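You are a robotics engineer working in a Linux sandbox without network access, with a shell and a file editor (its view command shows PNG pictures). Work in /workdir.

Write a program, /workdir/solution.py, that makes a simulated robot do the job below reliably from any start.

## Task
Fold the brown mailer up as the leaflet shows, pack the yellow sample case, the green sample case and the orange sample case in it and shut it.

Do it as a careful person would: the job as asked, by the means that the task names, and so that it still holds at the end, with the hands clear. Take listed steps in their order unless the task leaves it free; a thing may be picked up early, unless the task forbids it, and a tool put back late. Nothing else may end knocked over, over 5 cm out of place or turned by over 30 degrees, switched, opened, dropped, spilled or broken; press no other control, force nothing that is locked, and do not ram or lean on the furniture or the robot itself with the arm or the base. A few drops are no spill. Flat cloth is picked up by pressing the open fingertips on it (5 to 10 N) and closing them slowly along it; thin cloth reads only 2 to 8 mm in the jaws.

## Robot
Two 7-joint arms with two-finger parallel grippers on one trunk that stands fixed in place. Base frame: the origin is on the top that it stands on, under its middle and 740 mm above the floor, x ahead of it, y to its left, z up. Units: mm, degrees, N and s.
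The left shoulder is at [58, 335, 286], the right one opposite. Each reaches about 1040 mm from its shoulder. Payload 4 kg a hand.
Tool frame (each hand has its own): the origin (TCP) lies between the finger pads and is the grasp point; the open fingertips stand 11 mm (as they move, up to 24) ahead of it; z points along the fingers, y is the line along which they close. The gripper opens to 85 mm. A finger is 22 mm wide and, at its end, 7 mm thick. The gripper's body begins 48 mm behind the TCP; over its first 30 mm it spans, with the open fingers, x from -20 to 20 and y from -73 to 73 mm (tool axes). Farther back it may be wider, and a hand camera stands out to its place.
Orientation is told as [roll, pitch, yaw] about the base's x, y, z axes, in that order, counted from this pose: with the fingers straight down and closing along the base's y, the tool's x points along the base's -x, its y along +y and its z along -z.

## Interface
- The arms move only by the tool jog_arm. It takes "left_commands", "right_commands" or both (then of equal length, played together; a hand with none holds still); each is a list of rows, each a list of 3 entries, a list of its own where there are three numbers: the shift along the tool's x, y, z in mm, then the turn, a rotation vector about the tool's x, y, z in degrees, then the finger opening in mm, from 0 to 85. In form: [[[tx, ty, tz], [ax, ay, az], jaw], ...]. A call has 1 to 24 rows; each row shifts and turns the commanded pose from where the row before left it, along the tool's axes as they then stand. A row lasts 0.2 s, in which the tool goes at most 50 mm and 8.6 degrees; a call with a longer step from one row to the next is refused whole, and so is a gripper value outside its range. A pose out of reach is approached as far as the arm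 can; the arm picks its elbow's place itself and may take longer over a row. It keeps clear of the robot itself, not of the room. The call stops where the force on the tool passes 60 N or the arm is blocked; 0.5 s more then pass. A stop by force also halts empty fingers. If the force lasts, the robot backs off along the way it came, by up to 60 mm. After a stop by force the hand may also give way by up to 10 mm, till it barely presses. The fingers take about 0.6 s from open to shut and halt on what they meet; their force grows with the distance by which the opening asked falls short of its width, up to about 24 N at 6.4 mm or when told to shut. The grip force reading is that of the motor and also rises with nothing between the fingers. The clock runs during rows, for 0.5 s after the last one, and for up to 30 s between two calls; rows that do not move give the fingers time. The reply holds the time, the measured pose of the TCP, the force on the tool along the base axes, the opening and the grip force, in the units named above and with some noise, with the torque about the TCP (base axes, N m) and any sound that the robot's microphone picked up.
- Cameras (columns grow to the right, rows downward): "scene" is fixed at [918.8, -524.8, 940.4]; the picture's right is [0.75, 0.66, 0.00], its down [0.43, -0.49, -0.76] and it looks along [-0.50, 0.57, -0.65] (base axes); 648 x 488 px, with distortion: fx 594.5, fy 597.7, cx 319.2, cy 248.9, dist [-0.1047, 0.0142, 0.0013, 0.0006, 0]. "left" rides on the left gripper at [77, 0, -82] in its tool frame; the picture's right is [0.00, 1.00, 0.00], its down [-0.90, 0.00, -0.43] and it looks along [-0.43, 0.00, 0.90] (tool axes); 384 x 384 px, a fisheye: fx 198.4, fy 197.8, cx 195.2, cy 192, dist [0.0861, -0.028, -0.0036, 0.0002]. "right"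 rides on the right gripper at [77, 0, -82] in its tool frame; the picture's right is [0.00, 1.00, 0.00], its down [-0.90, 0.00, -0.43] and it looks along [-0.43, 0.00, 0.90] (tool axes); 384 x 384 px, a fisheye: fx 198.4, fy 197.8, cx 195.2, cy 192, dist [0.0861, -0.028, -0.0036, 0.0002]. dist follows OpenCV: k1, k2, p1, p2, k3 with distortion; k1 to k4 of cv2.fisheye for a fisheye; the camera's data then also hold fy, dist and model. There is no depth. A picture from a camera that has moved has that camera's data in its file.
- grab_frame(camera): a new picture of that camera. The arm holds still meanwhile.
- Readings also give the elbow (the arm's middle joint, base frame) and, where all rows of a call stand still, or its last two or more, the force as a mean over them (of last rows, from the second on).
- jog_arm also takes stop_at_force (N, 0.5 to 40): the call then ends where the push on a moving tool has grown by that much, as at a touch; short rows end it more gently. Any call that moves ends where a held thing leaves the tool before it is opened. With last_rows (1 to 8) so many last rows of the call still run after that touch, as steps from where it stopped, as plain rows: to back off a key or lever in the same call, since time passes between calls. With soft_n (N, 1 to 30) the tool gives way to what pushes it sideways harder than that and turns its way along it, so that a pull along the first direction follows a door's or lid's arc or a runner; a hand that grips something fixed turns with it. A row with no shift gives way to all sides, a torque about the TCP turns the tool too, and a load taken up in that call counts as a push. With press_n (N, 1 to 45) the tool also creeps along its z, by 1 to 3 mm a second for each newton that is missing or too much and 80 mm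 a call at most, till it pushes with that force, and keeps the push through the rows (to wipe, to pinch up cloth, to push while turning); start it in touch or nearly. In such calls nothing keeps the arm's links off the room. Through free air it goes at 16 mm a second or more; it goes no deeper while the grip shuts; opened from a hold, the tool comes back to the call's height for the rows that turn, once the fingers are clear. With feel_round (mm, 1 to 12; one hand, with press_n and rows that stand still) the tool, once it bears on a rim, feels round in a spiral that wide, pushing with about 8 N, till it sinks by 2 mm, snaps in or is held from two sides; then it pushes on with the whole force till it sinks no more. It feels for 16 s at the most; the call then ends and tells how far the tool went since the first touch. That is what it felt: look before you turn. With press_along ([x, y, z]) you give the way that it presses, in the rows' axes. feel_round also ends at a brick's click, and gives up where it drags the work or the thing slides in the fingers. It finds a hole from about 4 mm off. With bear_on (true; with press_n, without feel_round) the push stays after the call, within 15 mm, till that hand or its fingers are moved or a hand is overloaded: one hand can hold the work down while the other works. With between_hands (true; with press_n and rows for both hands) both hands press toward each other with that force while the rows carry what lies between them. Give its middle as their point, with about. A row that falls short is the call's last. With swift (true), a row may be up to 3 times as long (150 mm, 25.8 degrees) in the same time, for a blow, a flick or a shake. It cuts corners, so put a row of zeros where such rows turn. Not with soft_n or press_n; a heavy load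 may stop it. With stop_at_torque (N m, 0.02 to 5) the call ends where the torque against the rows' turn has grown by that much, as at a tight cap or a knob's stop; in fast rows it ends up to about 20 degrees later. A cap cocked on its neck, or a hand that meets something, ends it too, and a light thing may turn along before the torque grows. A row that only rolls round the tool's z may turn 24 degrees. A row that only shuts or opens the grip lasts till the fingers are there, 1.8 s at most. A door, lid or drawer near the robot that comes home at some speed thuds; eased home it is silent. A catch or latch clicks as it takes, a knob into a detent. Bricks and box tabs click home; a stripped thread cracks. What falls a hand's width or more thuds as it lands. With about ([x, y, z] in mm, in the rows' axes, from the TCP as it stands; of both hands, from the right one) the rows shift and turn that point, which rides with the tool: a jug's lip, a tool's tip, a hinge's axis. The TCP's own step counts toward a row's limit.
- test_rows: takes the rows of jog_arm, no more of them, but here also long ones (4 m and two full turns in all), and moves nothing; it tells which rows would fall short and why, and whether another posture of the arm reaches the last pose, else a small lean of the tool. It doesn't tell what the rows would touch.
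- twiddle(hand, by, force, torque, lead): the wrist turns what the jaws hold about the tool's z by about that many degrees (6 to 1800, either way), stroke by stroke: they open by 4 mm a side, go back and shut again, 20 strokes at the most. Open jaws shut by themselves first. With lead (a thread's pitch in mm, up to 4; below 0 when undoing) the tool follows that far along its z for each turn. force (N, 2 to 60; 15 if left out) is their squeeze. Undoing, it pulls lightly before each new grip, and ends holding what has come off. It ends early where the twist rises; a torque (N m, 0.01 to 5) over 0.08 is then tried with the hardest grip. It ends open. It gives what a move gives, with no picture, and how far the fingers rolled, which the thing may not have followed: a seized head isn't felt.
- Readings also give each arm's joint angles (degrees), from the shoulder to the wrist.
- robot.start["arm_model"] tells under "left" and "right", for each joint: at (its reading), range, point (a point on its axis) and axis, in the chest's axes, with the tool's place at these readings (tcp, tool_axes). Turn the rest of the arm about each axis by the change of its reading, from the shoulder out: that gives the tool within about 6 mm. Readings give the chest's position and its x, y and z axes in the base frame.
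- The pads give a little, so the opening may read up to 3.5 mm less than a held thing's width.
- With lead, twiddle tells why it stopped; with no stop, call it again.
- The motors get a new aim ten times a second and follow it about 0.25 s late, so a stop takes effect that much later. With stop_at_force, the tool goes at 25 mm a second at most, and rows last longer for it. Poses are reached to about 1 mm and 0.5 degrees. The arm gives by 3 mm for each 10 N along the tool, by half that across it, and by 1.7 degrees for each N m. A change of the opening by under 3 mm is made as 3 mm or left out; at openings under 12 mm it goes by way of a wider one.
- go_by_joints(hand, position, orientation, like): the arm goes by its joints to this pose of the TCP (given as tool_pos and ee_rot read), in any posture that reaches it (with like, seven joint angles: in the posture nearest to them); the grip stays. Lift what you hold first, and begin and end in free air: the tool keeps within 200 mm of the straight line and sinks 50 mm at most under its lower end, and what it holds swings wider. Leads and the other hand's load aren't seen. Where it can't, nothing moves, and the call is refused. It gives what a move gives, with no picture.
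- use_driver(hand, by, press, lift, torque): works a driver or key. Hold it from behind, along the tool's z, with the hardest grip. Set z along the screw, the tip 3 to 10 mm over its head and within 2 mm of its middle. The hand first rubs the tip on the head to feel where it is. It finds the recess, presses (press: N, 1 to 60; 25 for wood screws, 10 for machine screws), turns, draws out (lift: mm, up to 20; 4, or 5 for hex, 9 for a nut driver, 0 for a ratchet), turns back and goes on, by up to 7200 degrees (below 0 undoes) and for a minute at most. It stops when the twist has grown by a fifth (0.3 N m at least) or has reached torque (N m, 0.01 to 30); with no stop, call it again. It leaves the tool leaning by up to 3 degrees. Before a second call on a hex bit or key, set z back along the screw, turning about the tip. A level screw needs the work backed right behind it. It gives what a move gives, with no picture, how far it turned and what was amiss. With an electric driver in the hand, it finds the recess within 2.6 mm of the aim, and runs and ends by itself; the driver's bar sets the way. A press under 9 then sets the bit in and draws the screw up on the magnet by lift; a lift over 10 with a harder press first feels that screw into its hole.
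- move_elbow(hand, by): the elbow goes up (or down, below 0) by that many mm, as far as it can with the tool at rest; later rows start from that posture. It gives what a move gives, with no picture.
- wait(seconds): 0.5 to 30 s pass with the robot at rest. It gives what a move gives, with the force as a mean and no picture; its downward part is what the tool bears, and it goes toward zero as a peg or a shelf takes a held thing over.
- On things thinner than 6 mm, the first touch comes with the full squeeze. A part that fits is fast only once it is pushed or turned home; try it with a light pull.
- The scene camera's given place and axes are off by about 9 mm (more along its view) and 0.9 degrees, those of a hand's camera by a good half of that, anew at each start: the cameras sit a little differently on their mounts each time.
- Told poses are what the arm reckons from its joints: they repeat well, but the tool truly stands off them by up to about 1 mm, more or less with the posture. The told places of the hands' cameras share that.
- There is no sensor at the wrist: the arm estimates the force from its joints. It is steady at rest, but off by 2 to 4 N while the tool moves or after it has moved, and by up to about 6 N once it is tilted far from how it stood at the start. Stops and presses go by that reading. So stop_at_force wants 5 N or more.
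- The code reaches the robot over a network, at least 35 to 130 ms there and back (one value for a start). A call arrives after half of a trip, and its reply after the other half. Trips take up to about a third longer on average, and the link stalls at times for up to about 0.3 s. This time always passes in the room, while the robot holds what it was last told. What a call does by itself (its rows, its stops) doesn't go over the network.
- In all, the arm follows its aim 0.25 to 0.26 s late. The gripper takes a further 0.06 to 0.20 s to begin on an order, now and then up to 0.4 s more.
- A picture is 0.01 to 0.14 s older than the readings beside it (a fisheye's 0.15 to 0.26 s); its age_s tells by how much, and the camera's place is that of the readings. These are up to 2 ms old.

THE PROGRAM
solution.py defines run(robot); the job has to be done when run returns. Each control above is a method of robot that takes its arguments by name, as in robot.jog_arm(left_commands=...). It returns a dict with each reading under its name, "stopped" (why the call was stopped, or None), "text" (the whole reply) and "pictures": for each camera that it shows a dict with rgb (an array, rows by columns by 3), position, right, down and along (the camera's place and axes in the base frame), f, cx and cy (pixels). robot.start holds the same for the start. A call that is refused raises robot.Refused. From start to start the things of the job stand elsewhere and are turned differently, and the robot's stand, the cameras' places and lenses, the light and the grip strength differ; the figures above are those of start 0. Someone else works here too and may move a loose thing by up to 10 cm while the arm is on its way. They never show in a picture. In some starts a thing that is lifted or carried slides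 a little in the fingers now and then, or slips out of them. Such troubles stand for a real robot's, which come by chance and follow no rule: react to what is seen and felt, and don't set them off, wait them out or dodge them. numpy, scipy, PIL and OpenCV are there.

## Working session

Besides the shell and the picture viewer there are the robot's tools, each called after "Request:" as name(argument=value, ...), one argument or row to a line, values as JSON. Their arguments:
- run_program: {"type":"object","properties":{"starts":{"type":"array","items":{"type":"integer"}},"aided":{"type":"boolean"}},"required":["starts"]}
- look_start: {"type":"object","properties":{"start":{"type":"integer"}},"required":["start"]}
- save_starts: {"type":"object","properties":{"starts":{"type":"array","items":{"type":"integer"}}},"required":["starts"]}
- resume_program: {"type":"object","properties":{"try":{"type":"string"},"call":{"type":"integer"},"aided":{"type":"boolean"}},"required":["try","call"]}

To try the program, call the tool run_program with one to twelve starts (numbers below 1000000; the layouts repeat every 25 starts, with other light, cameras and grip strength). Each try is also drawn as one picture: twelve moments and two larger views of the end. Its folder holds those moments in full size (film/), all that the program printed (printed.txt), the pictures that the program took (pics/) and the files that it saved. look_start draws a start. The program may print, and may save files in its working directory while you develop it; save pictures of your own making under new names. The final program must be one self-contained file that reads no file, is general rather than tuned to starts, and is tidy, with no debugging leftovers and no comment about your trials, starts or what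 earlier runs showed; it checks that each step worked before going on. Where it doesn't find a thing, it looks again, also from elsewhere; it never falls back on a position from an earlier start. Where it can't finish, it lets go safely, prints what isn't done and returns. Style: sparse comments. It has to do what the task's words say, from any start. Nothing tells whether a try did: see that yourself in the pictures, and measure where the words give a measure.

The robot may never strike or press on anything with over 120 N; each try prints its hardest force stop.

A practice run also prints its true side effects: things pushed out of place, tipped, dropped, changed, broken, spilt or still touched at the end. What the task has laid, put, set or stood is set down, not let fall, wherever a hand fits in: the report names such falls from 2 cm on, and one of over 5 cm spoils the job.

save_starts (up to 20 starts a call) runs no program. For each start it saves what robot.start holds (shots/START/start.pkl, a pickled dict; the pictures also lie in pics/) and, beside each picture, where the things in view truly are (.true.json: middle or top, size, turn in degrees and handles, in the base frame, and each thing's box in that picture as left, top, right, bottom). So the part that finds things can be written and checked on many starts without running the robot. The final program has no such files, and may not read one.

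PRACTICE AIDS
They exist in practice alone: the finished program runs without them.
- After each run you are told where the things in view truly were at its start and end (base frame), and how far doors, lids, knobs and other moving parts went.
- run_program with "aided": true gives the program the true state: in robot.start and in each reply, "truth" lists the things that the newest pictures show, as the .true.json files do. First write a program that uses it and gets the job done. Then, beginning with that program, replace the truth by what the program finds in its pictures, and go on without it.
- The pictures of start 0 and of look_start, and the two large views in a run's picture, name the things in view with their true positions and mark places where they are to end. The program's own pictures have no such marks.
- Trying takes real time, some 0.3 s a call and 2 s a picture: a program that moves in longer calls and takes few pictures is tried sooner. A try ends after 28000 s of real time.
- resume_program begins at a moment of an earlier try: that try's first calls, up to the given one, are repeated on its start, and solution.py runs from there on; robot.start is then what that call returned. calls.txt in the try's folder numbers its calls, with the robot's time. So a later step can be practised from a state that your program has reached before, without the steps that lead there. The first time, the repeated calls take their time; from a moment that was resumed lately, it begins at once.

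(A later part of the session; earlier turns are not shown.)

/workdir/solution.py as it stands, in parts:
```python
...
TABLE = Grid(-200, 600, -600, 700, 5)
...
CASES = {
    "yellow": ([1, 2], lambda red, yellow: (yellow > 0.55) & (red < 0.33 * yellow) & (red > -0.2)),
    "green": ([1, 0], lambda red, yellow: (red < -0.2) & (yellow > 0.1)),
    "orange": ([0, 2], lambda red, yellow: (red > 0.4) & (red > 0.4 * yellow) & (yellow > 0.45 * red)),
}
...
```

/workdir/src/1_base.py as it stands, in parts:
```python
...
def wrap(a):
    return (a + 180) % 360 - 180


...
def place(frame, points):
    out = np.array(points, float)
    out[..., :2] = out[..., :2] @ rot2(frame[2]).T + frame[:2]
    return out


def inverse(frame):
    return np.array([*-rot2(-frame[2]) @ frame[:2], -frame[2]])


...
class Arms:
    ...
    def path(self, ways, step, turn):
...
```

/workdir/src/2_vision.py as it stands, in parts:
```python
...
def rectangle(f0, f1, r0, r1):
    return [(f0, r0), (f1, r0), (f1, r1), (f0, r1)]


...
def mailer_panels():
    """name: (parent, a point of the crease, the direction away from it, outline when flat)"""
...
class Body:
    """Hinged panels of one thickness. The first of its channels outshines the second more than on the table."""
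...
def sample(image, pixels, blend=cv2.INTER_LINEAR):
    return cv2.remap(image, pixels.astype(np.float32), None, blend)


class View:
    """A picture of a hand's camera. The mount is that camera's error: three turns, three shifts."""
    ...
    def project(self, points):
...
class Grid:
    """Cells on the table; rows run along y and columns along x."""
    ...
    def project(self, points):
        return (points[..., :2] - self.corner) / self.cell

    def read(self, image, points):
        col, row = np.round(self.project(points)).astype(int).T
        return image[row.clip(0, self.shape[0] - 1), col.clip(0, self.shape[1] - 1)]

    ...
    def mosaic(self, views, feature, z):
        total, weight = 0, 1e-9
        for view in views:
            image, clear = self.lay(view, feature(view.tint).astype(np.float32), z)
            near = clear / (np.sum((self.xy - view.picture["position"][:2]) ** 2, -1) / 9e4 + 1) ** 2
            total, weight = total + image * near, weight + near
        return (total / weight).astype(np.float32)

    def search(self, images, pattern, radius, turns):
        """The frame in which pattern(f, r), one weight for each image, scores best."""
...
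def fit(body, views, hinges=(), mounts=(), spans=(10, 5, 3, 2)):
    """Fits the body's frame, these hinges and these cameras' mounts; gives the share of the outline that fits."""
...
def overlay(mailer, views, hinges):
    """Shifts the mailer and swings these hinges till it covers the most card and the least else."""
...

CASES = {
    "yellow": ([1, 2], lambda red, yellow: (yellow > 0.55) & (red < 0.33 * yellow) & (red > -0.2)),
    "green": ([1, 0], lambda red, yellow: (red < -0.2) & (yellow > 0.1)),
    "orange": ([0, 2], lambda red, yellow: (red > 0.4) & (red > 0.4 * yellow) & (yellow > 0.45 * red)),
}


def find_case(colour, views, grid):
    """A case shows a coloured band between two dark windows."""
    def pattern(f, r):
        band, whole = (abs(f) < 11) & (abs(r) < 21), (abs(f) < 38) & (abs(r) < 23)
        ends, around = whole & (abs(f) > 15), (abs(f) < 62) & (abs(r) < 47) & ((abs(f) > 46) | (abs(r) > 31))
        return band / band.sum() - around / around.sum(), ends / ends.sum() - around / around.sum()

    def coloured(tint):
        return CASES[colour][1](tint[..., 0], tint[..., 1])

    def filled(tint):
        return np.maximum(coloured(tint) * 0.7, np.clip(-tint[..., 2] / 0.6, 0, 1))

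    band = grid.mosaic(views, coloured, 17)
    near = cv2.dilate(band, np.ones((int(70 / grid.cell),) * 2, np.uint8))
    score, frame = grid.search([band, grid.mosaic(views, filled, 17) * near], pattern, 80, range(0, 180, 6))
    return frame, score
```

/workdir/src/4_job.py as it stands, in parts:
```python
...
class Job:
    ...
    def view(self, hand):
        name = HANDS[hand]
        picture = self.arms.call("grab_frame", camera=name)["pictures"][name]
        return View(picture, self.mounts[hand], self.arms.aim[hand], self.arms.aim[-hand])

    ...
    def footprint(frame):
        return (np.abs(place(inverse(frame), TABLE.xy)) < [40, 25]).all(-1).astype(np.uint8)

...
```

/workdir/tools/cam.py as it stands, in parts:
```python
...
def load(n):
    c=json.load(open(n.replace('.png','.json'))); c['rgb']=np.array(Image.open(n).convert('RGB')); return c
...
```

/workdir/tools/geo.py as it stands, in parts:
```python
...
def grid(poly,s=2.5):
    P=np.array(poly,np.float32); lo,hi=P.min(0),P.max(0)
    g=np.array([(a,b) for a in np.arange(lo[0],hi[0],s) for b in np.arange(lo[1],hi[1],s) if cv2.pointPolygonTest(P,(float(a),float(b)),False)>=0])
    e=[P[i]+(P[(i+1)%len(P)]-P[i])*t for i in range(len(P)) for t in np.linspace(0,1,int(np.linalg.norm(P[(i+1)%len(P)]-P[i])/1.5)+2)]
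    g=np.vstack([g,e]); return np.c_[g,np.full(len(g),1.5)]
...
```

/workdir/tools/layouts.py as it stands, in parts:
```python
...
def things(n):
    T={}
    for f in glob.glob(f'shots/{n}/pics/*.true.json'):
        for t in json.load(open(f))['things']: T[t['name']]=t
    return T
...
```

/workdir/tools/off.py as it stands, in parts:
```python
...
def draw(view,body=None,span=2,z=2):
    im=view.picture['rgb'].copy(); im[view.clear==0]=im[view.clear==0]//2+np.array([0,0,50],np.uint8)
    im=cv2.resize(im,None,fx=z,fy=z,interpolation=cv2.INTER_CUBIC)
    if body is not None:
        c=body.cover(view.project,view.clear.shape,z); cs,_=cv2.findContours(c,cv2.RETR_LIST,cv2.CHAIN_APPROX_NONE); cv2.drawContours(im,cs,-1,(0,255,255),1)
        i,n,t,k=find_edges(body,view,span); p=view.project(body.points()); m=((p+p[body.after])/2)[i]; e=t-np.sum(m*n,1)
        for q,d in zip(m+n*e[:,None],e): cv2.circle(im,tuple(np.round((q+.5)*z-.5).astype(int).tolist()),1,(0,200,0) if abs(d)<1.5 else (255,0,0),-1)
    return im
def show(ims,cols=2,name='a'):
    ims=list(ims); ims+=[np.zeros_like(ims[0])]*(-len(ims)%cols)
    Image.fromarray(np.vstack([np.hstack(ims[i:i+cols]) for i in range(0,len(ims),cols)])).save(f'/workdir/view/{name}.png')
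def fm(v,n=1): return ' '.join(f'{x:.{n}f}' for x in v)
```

View /workdir/view/a.png

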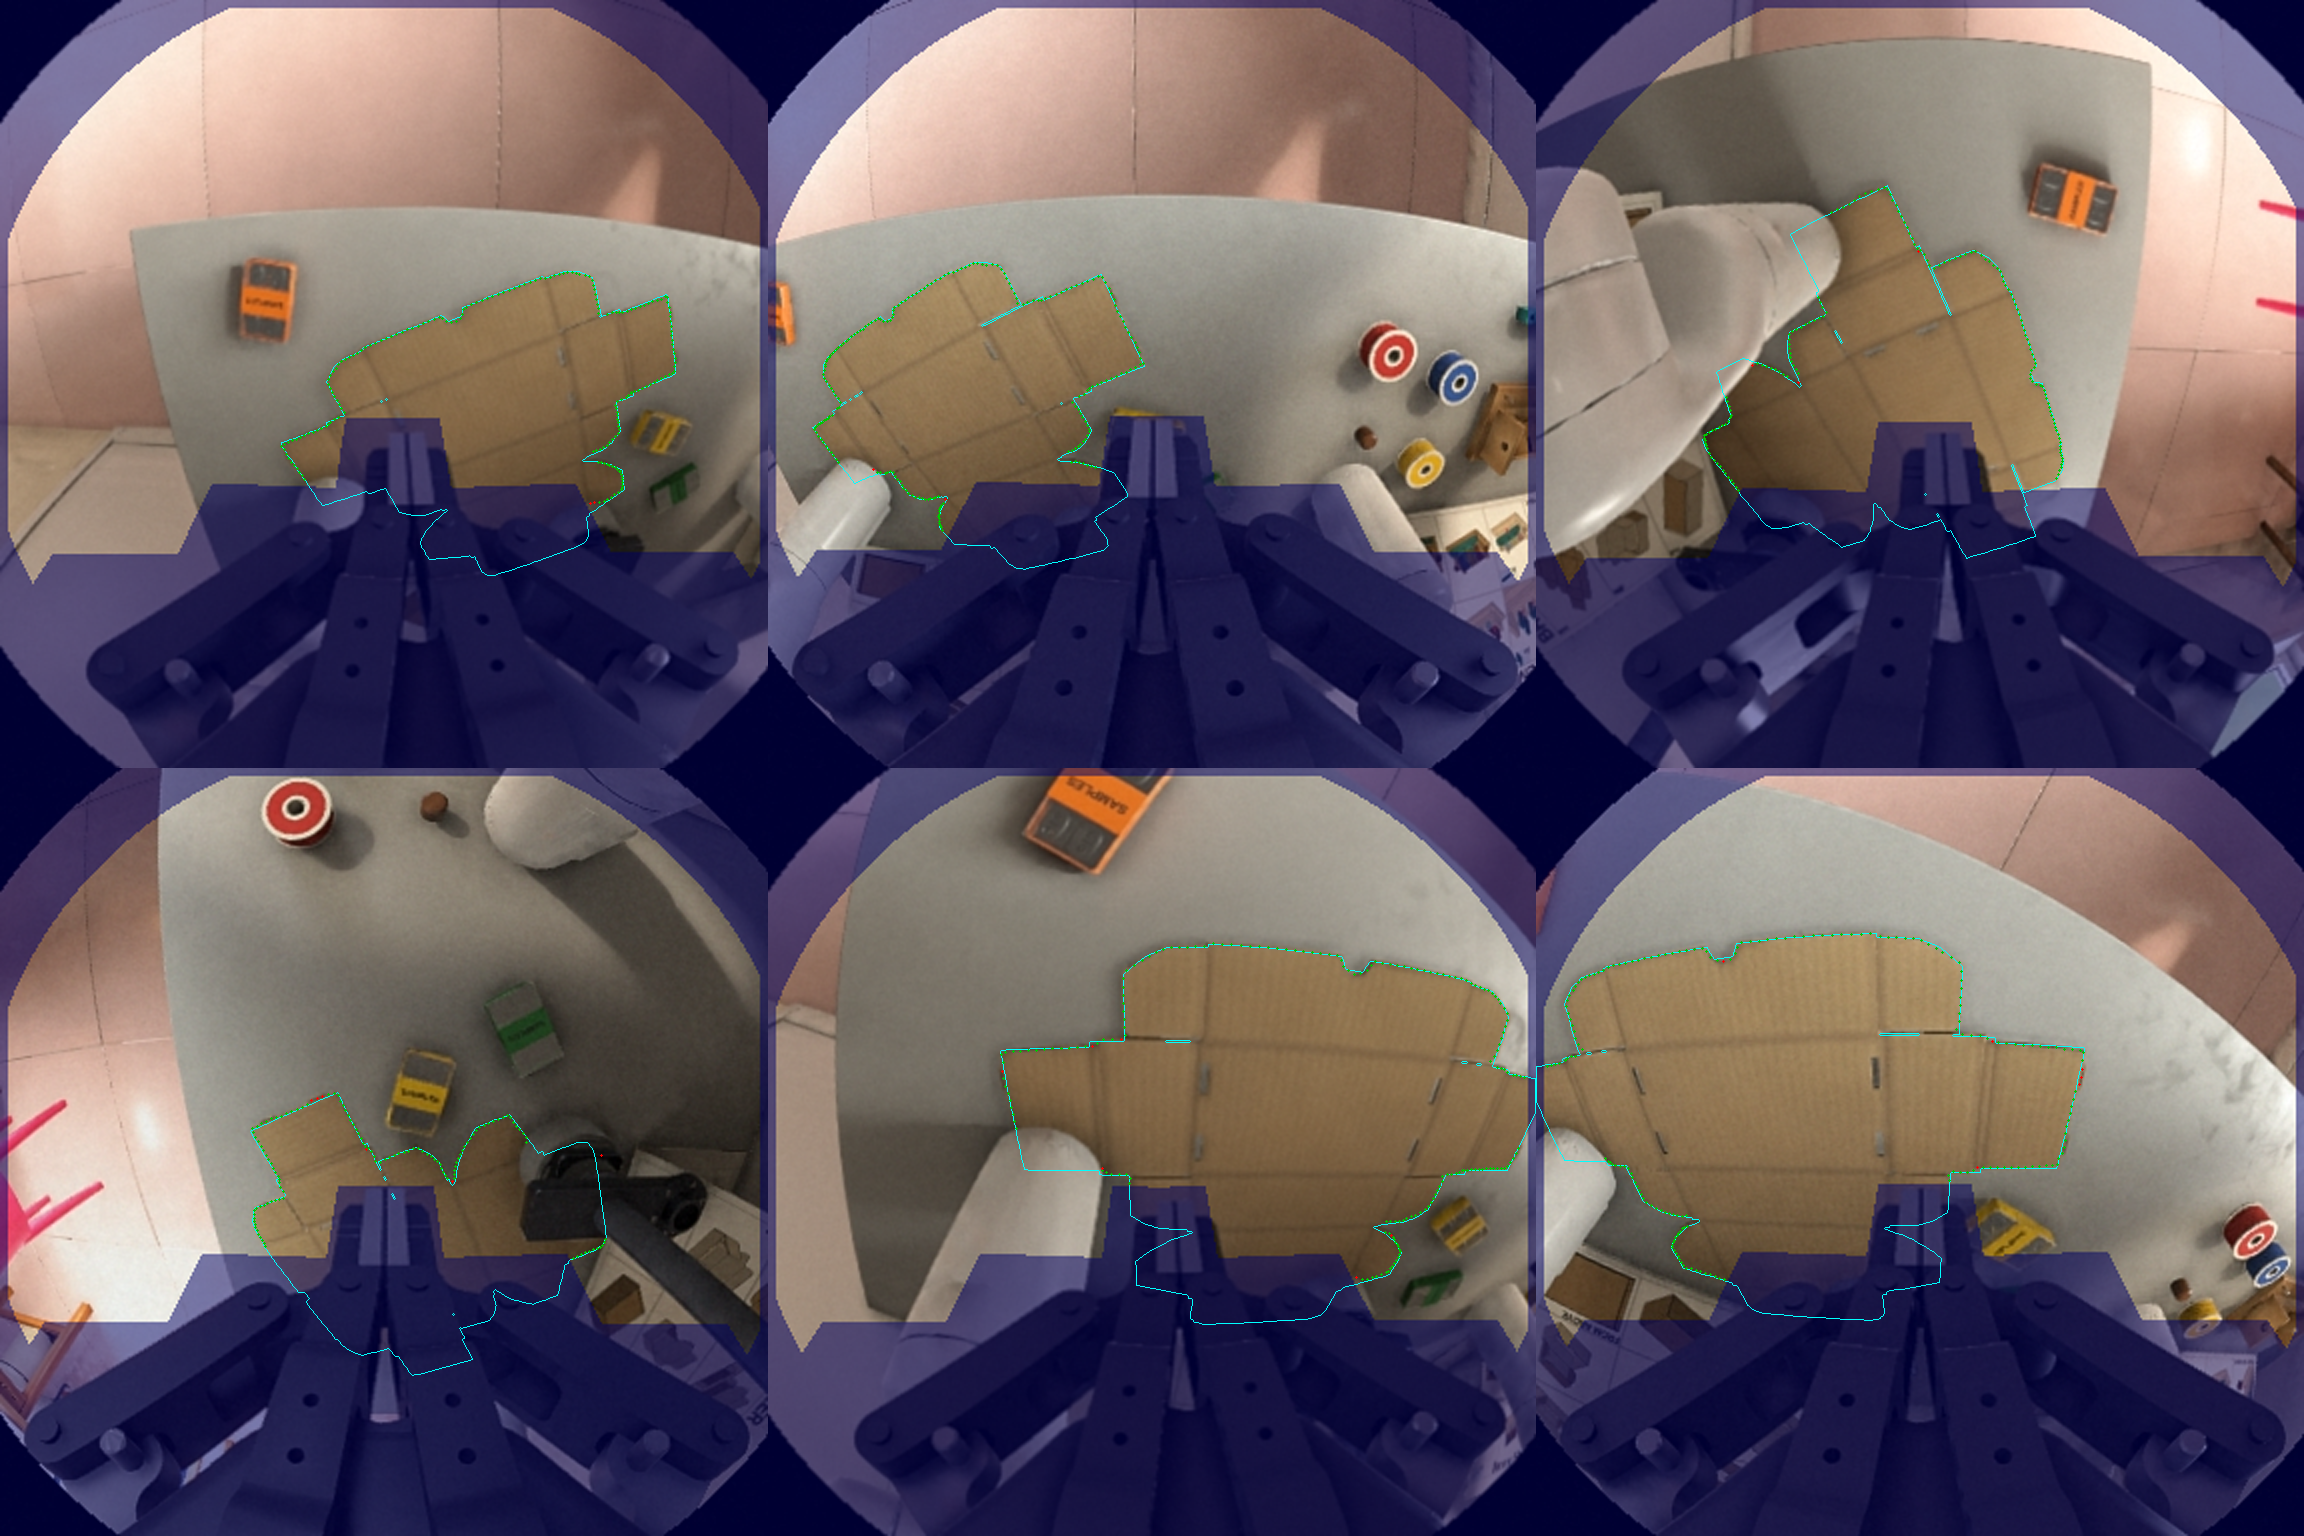

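```bash
cd /workdir; sed -n '/^== 14/,/^== 15/p' runs/046_start7/log.txt | cut -d'|' -f1 | cut -c1-170; cat runs/046_start7/printed.txt | tail -5 | cut -c1-200; nproc; free -g | head -2
```

```text
== 14 pack the orange case from call 212
213 490s r(380 -150 304) F(-1 -0 0) g0  
214 491s l(380 340 302) F(-2 1 -1) g0  
215 495s l(298 414 287) F(-1 -0 0) g0  
test 'every row is in reach'
217 497s l(298 415 117) F(-0 -0 -1) g85  
  orange v34 err 1.6 0.8 -0.3 true 297 413 151 9 0
219 499s l(298 414 40) F(-0 -0 -3) g85  
220 501s l(298 414 17) F(0 -2 -2) g85  
221 502s l(298 415 23) F(1 -2 -2) g76  
222 503s l(298 415 64) F(0 2 -3) g76  
  picked orange (1, (270, 10, 180)) gap 76.2
test 'every row is in reach'
224 504s l(301 402 63) F(-1 -1 -2) g76  
225 506s l(301 403 23) F(1 -1 -1) g76  
226 507s l(301 401 18) F(-1 -2 -2) g82  
227 509s l(301 402 48) F(1 -2 -2) g82  
228 510s l(301 402 292) F(0 2 -2) g82  
229 512s r(380 -150 304) F(-1 -0 0) g0  
230 512s l(301 402 292) F(1 0 -2) g82  
231 516s l(303 398 294) F(2 -0 -3) g82  
test 'every row is in reach'
233 518s l(302 398 124) F(1 -0 -2) g62  
  orange v35 err 1.1 -0.4 -0.5 true 301 401 151 9 0
235 521s l(304 400 48) F(1 -1 -2) g62  
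236 522s l(304 399 24) F(0 -0 -3) g62  
237 524s l(305 399 28) F(1 0 -3) g46  
238 524s l(304 399 69) F(1 -2 -2) g46  
  picked orange (1, (180, 10, 180)) gap 46.1
239 529s l(335 90 109) F(1 -1 -4) g46  
240 533s l(335 89 30) F(1 0 1) g46  
241 534s l(336 90 27) F(1 -0 -2) g52  
242 535s l(335 89 57) F(-1 0 -4) g52  
243 537s l(330 89 154) F(1 1 -2) g0  
  orange v36 err 1.0 5.0 4.0 true 332 90 -178 12 0
245 541s l(362 290 203) F(-1 -0 -3) g0  
246 542s l(362 290 303) F(-0 -1 -3) g0  
247 544s l(348 309 304) F(2 1 -1) g0  
14 pack the orange case: None 544s cpu 4 
== 15 look from call 247
DONE
2
               total        used        free      shared  buff/cache   available
Mem:               3           0           3           0           0           3
```

```bash
cd /workdir; cat > /tmp/b.py <<'E'
exec(open('/workdir/tools/off.py').read())
st=pickle.loads(pickle.load(open('/workdir/runs/046_start7/dev.pkl','rb'))['states'][2])
im=np.zeros((*TABLE.shape,3),np.uint8); im[st['bare']]=120; im[st['clutter']]=(255,0,0)
for c,f in st['cases'].items(): im[Job.footprint(f)>0]=(0,255,0)
show([cv2.resize(im.transpose(1,0,2)[::-1,::-1],None,fx=4,fy=4,interpolation=cv2.INTER_NEAREST)],1)
E
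python3 /tmp/b.py
```

```text
(no output)
```

View /workdir/view/a.png

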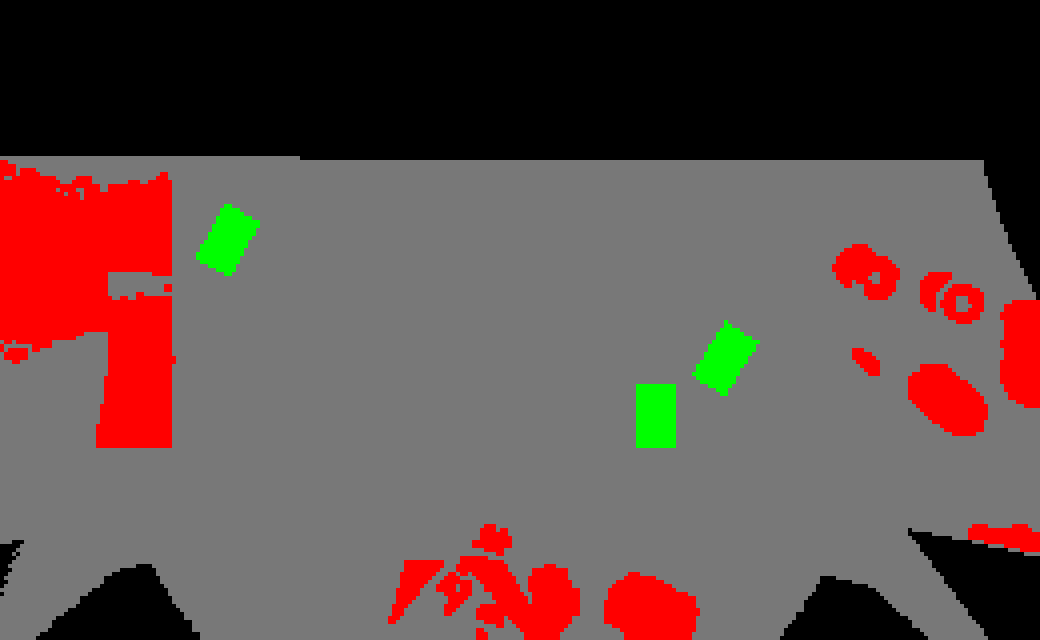

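```bash
cd /workdir; python3 - <<'E'
p='src/2_vision.py'; s=open(p).read()
s=s.replace('def find_case(colour, views, grid):','def find_case(colour, views, grid, top):').replace('coloured, 17)','coloured, top)').replace('filled, 17)','filled, top)')
open(p,'w').write(s)
E
cat > /tmp/b.py <<'E'
exec(open('/workdir/tools/off.py').read())
V=pickle.load(open('/workdir/runs/046_start7/dev.pkl','rb'))['views']
mk=lambda n:View(V[n]['picture'],V[n]['mount'],V[n]['own'],V[n]['other'])
ims=[]
for ns in ((30,),(33,),(36,),(37,38),(43,44)):
    d=V[ns[0]]; vs=[mk(n) for n in ns]; x,y,_=b=d['box']; g=Grid(x-130,x+130,y-130,y+130,2)
    for c,t in d['cases'].items():
        if t[3]<11: continue
        fr,sc=find_case(c,vs,g,20)
        print(ns,c,f'{sc:.2f}',fm(fr[:2]-t[:2]),f'{wrap(2*(fr[2]-t[2]))/2:.0f}')
    if len(ns)==1: ims.append(draw(vs[0]))
show(ims,3)
d=V[45]; vs=[mk(45),mk(46)]
for L in (90,84,78,70,60):
    m=Body(mailer_panels(),3,[1,2]); m.frame=d['guess'][0].copy(); m.angles={**d['guess'][1],'lid':L,'flap':90+(90-L)*.8}
    overlay(m,vs,['lid','flap']); a=(m.angles['lid'],m.angles['flap']); q=fit(m,vs,['lid','flap']); print(L,a,f'{q:.2f}',fm(m.frame-d['box']),fm([m.angles['lid'],m.angles['flap']]))
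E
python3 /tmp/b.py
```

```text
(30,) yellow 1.29 -2.0 4.0 4
(33,) yellow 1.37 2.0 2.0 -5
(33,) green 1.37 -1.0 2.0 4
(36,) yellow 1.39 2.0 -6.0 -5
(36,) green 1.46 0.0 1.0 2
(36,) orange 1.26 3.0 5.0 4
(37, 38) yellow 1.04 0.0 -20.0 1
(37, 38) green 1.31 0.0 21.0 2
(37, 38) orange 1.03 -1.0 3.0 4
(43, 44) yellow 1.07 4.0 -18.0 -2
(43, 44) green 1.14 0.0 20.0 9
(43, 44) orange 1.06 2.0 1.0 -9
90 (np.float64(90.0), np.float64(90.0)) 0.92 1.0 -1.4 0.1 90.0 90.0
84 (np.float64(84.0), np.float64(94.8)) 0.96 1.2 -1.5 0.0 80.6 92.6
78 (np.float64(78.0), np.float64(99.6)) 0.96 1.2 -1.5 0.0 80.6 98.7
70 (np.float64(82.0), np.float64(106.0)) 0.96 1.2 -1.5 0.0 80.6 104.8
60 (np.float64(78.0), np.float64(114.0)) 0.96 1.2 -1.5 0.0 80.6 114.0
```

View /workdir/view/a.png

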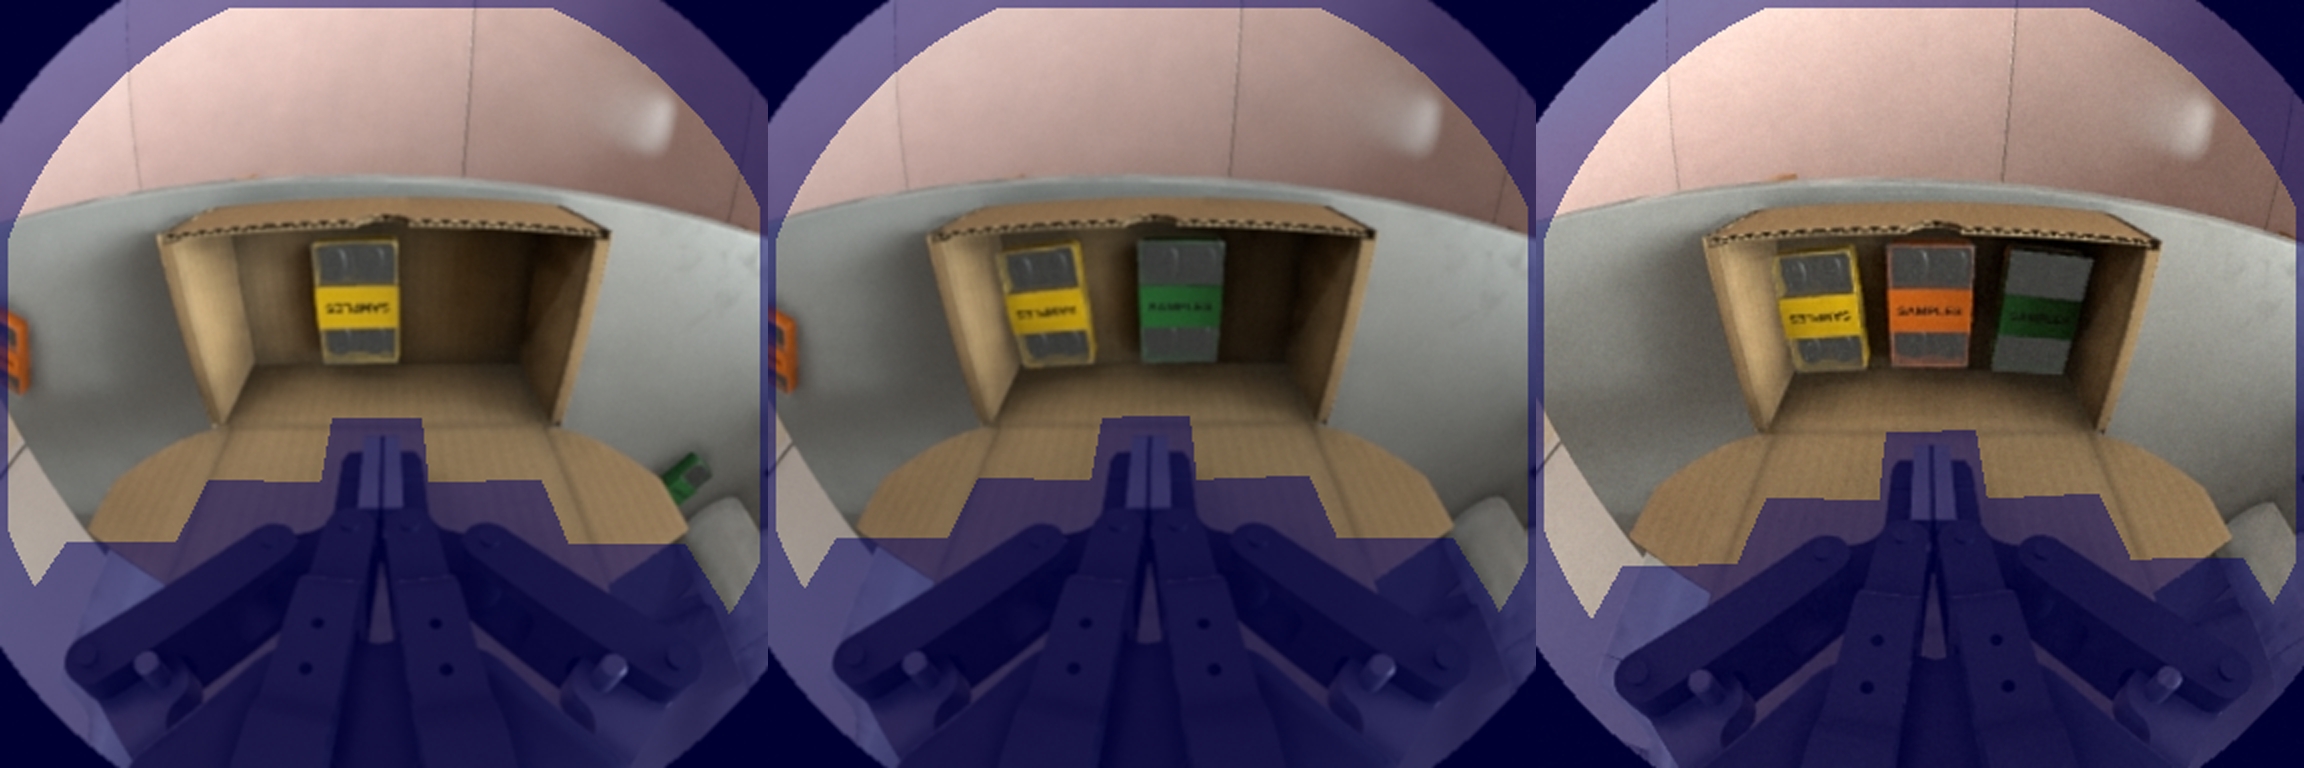

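```bash
cd /workdir; cat > /tmp/b.py <<'E'
exec(open('/workdir/tools/off.py').read())
V=pickle.load(open('/workdir/runs/046_start7/dev.pkl','rb'))['views']
mk=lambda n:View(V[n]['picture'],V[n]['mount'],V[n]['own'],V[n]['other'])
for n in (30,33,36):
    v=mk(n); d=V[n]
    def tn(fr,f,r,z):
        return fm(np.median(sample(v.tint.astype(np.float32),v.project(place(fr,np.array([[[a,b,z] for a in f for b in r]],float)))),(0,1)),2)
    for c,t in d['cases'].items():
        if t[3]>11: print(n,c,'band',tn(t[:3],(-8,8),(-15,0,15),20),'window',tn(t[:3],(-25,25),(-10,0,10),20))
    print(n,'floor',[tn(d['box'],(-20,0,20),(r,),3) for r in (-85,-35,35,85)],'wall',[tn(d['box'],(-20,0,20),(r,),30) for r in (-90,90)])
    for fr in (d['cases']['green'],):
        pass
ims=[]
for n in (30,33,36):
    v=mk(n); t=v.tint
    im=np.dstack([CASES[c][1](t[...,0],t[...,1]) for c in ('orange','green','yellow')]).astype(np.uint8)*255
    ims.append(im[60:260,60:330])
show(ims,3)
E
python3 /tmp/b.py
```

```text
30 yellow band 0.21 1.90 0.21 window 0.00 -0.01 -0.63
30 floor ['0.36 0.54 -1.69', '0.27 0.45 -0.88', '0.20 1.62 0.22', '0.16 0.25 -0.45'] wall ['0.36 0.61 -1.28', '0.17 0.29 0.08']
33 yellow band 0.22 2.06 0.20 window 0.01 -0.01 -0.62
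33 green band -0.83 0.66 -0.27 window -0.01 -0.01 -0.63
33 floor ['0.33 0.53 -1.83', '-0.69 0.60 -0.50', '0.20 0.35 -0.50', '0.18 0.88 -0.20'] wall ['0.34 0.57 -1.41', '0.17 0.28 0.02']
36 yellow band 0.22 1.98 0.19 window -0.00 -0.01 -0.57
36 green band -0.67 0.75 -1.05 window -0.01 -0.01 -0.66
36 orange band 0.70 1.15 -0.34 window 0.03 -0.01 -0.60
36 floor ['-0.11 0.11 -0.84', '0.38 0.43 -2.07', '0.42 0.80 -1.69', '0.18 1.16 0.01'] wall ['0.33 0.53 -1.94', '0.17 0.27 0.04']
```

View /workdir/view/a.png

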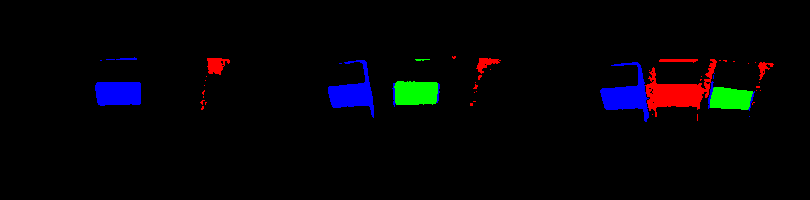

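```bash
cd /workdir; python3 - <<'E'
p='src/2_vision.py'; s=open(p).read()
a=s.index('CASES = {')
s=s[:a]+'''CASES = {
    "yellow": ([1, 2], lambda red, yellow, light: (yellow > 0.55) & (red < 0.33 * yellow) & (red > -0.2)),
    "green": ([1, 0], lambda red, yellow, light: (red < -0.2) & (yellow > 0.1)),
    "orange": ([0, 2], lambda red, yellow, light: (red > 0.4) & (red > 0.4 * yellow) & (yellow > 0.45 * red)
               & (light > -1.6)),
}


def is_coloured(colour, tint):
    return CASES[colour][1](*np.moveaxis(tint, -1, 0))


def find_case(colour, views, grid):
    """A case shows a coloured band between two dark windows."""
    def pattern(f, r):
        band, whole = (abs(f) < 11) & (abs(r) < 21), (abs(f) < 38) & (abs(r) < 23)
        ends, around = whole & (abs(f) > 15), (abs(f) < 62) & (abs(r) < 47) & ((abs(f) > 46) | (abs(r) > 31))
        return band / band.sum() - around / around.sum(), ends / ends.sum() - around / around.sum()

    def filled(tint):
        return np.maximum(is_coloured(colour, tint) * 0.7, np.clip(-tint[..., 2] / 0.6, 0, 1))

    band = grid.mosaic(views, partial(is_coloured, colour), 17)
    near = cv2.dilate(band, np.ones((int(70 / grid.cell),) * 2, np.uint8))
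    score, frame = grid.search([band, grid.mosaic(views, filled, 17) * near], pattern, 80, range(0, 180, 6))
    if score < 0.8:
        return None
    case = Body({"case": (None, None, None, rectangle(-38, 38, -23, 23))}, 17, CASES[colour][0])
    case.frame = frame
    return case.frame if fit(case, views, spans=(5, 3)) > 0.5 else frame


def find_band(colour, view, frame, z):
    """The middle of a case's band at height z, as f and r in this frame."""
    cells = np.stack(np.meshgrid(np.arange(-54, 55), np.arange(-95, 96), [z]), -1)[:, :, 0]
    band = is_coloured(colour, sample(view.tint, view.project(place(frame, cells))))
    band = cv2.morphologyEx(band.astype(np.uint8), cv2.MORPH_OPEN, np.ones((13, 13), np.uint8))
    labels = cv2.connectedComponents(band)[1]
    areas = np.bincount(labels[band > 0], minlength=1)
    return cells[labels == areas.argmax()].mean(0)[:2] if areas.max() > 400 else None
'''
open(p,'w').write(s)
E
cat > /tmp/b.py <<'E'
exec(open('/workdir/tools/off.py').read())
V=pickle.load(open('/workdir/runs/046_start7/dev.pkl','rb'))['views']
mk=lambda n:View(V[n]['picture'],V[n]['mount'],V[n]['own'],V[n]['other'])
for n in (30,33,36):
    v=mk(n); d=V[n]
    for c,t in d['cases'].items():
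        b=find_band(c,v,d['box'],20); print(n,c,None if b is None else fm(b-place(inverse(d['box']),t[:2])))
E
python3 /tmp/b.py; python3 - <<'E'
import sys; sys.path.insert(0,'/workdir/tools')
from layouts import things
for n in range(25):
    T=things(n); b=T['brown mailer']
    print(n,[int(x) for x in b['centre'][:2]],int(b['yaw']-90),' '.join(f"{k[0]}({t['centre'][0]:.0f},{t['centre'][1]:.0f},{t['yaw']:.0f})" for k,t in sorted(T.items(),reverse=True) if k.endswith('sample case') and not k.startswith('goal')))
E
```

```text
30 yellow -0.3 -1.3
30 green None
30 orange None
33 yellow 0.5 -2.2
33 green -0.4 -1.1
33 orange None
36 yellow 1.8 -3.2
36 green 0.5 -0.7
36 orange 1.5 -1.6
0 [194, 156] 23 y(159,-75,76) o(317,378,-11) g(65,-137,-60)
1 [213, 90] 33 y(228,-212,-42) o(286,411,166) g(39,-207,-167)
2 [249, 72] -14 y(156,-222,-132) o(220,407,52) g(56,-155,-75)
3 [274, -7] -16 y(246,-316,-110) o(174,334,27) g(94,-225,-66)
4 [245, 148] -28 y(248,-192,-116) o(218,409,-126) g(138,-145,48)
5 [271, 22] -13 y(300,-273,-11) o(155,286,87) g(68,-224,120)
6 [202, 83] -14 y(303,-204,-20) o(193,459,65) g(92,-230,34)
7 [239, 94] 0 y(79,-123,1) o(297,413,151) g(149,-209,148)
8 [276, 107] 4 y(275,-212,-83) o(265,447,-80) g(-5,-197,-110)
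9 [192, 161] -34 y(270,-182,123) o(198,424,-14) g(109,-219,-23)
10 [212, 176] 12 y(220,-147,41) o(240,465,148) g(67,-172,-61)
11 [200, 147] 31 y(263,-202,-118) o(252,428,8) g(76,-169,-139)
12 [235, 12] -25 y(246,-252,54) o(179,393,128) g(23,-168,-62)
13 [194, 11] 12 y(323,-291,141) o(326,311,-48) g(181,-290,-118)
14 [248, 141] -28 y(43,-202,-82) o(221,451,124) g(335,-124,111)
15 [222, 9] -26 y(282,-253,-178) o(240,292,-107) g(17,-118,-20)
16 [212, 74] -28 y(255,-215,-144) o(209,365,147) g(106,-217,77)
17 [231, 149] -14 y(155,-253,94) o(205,449,-3) g(54,-159,21)
18 [260, 45] 2 y(319,-342,-31) o(326,329,-90) g(45,-206,39)
19 [190, 36] -1 y(180,-294,15) o(191,365,26) g(68,-193,-164)
20 [269, 109] 28 y(148,-203,30) o(236,372,131) g(255,-175,-49)
21 [124, 181] -221 y(218,453,-129) o(40,-111,-82) g(404,270,-157)
22 [212, 52] 5 y(207,-273,-35) o(173,348,93) g(118,-183,-175)
23 [228, 137] -12 y(236,-192,-99) o(187,450,-70) g(-2,-219,-167)
24 [199, 82] 34 y(226,-257,-42) o(325,333,-153) g(101,-221,-89)
```

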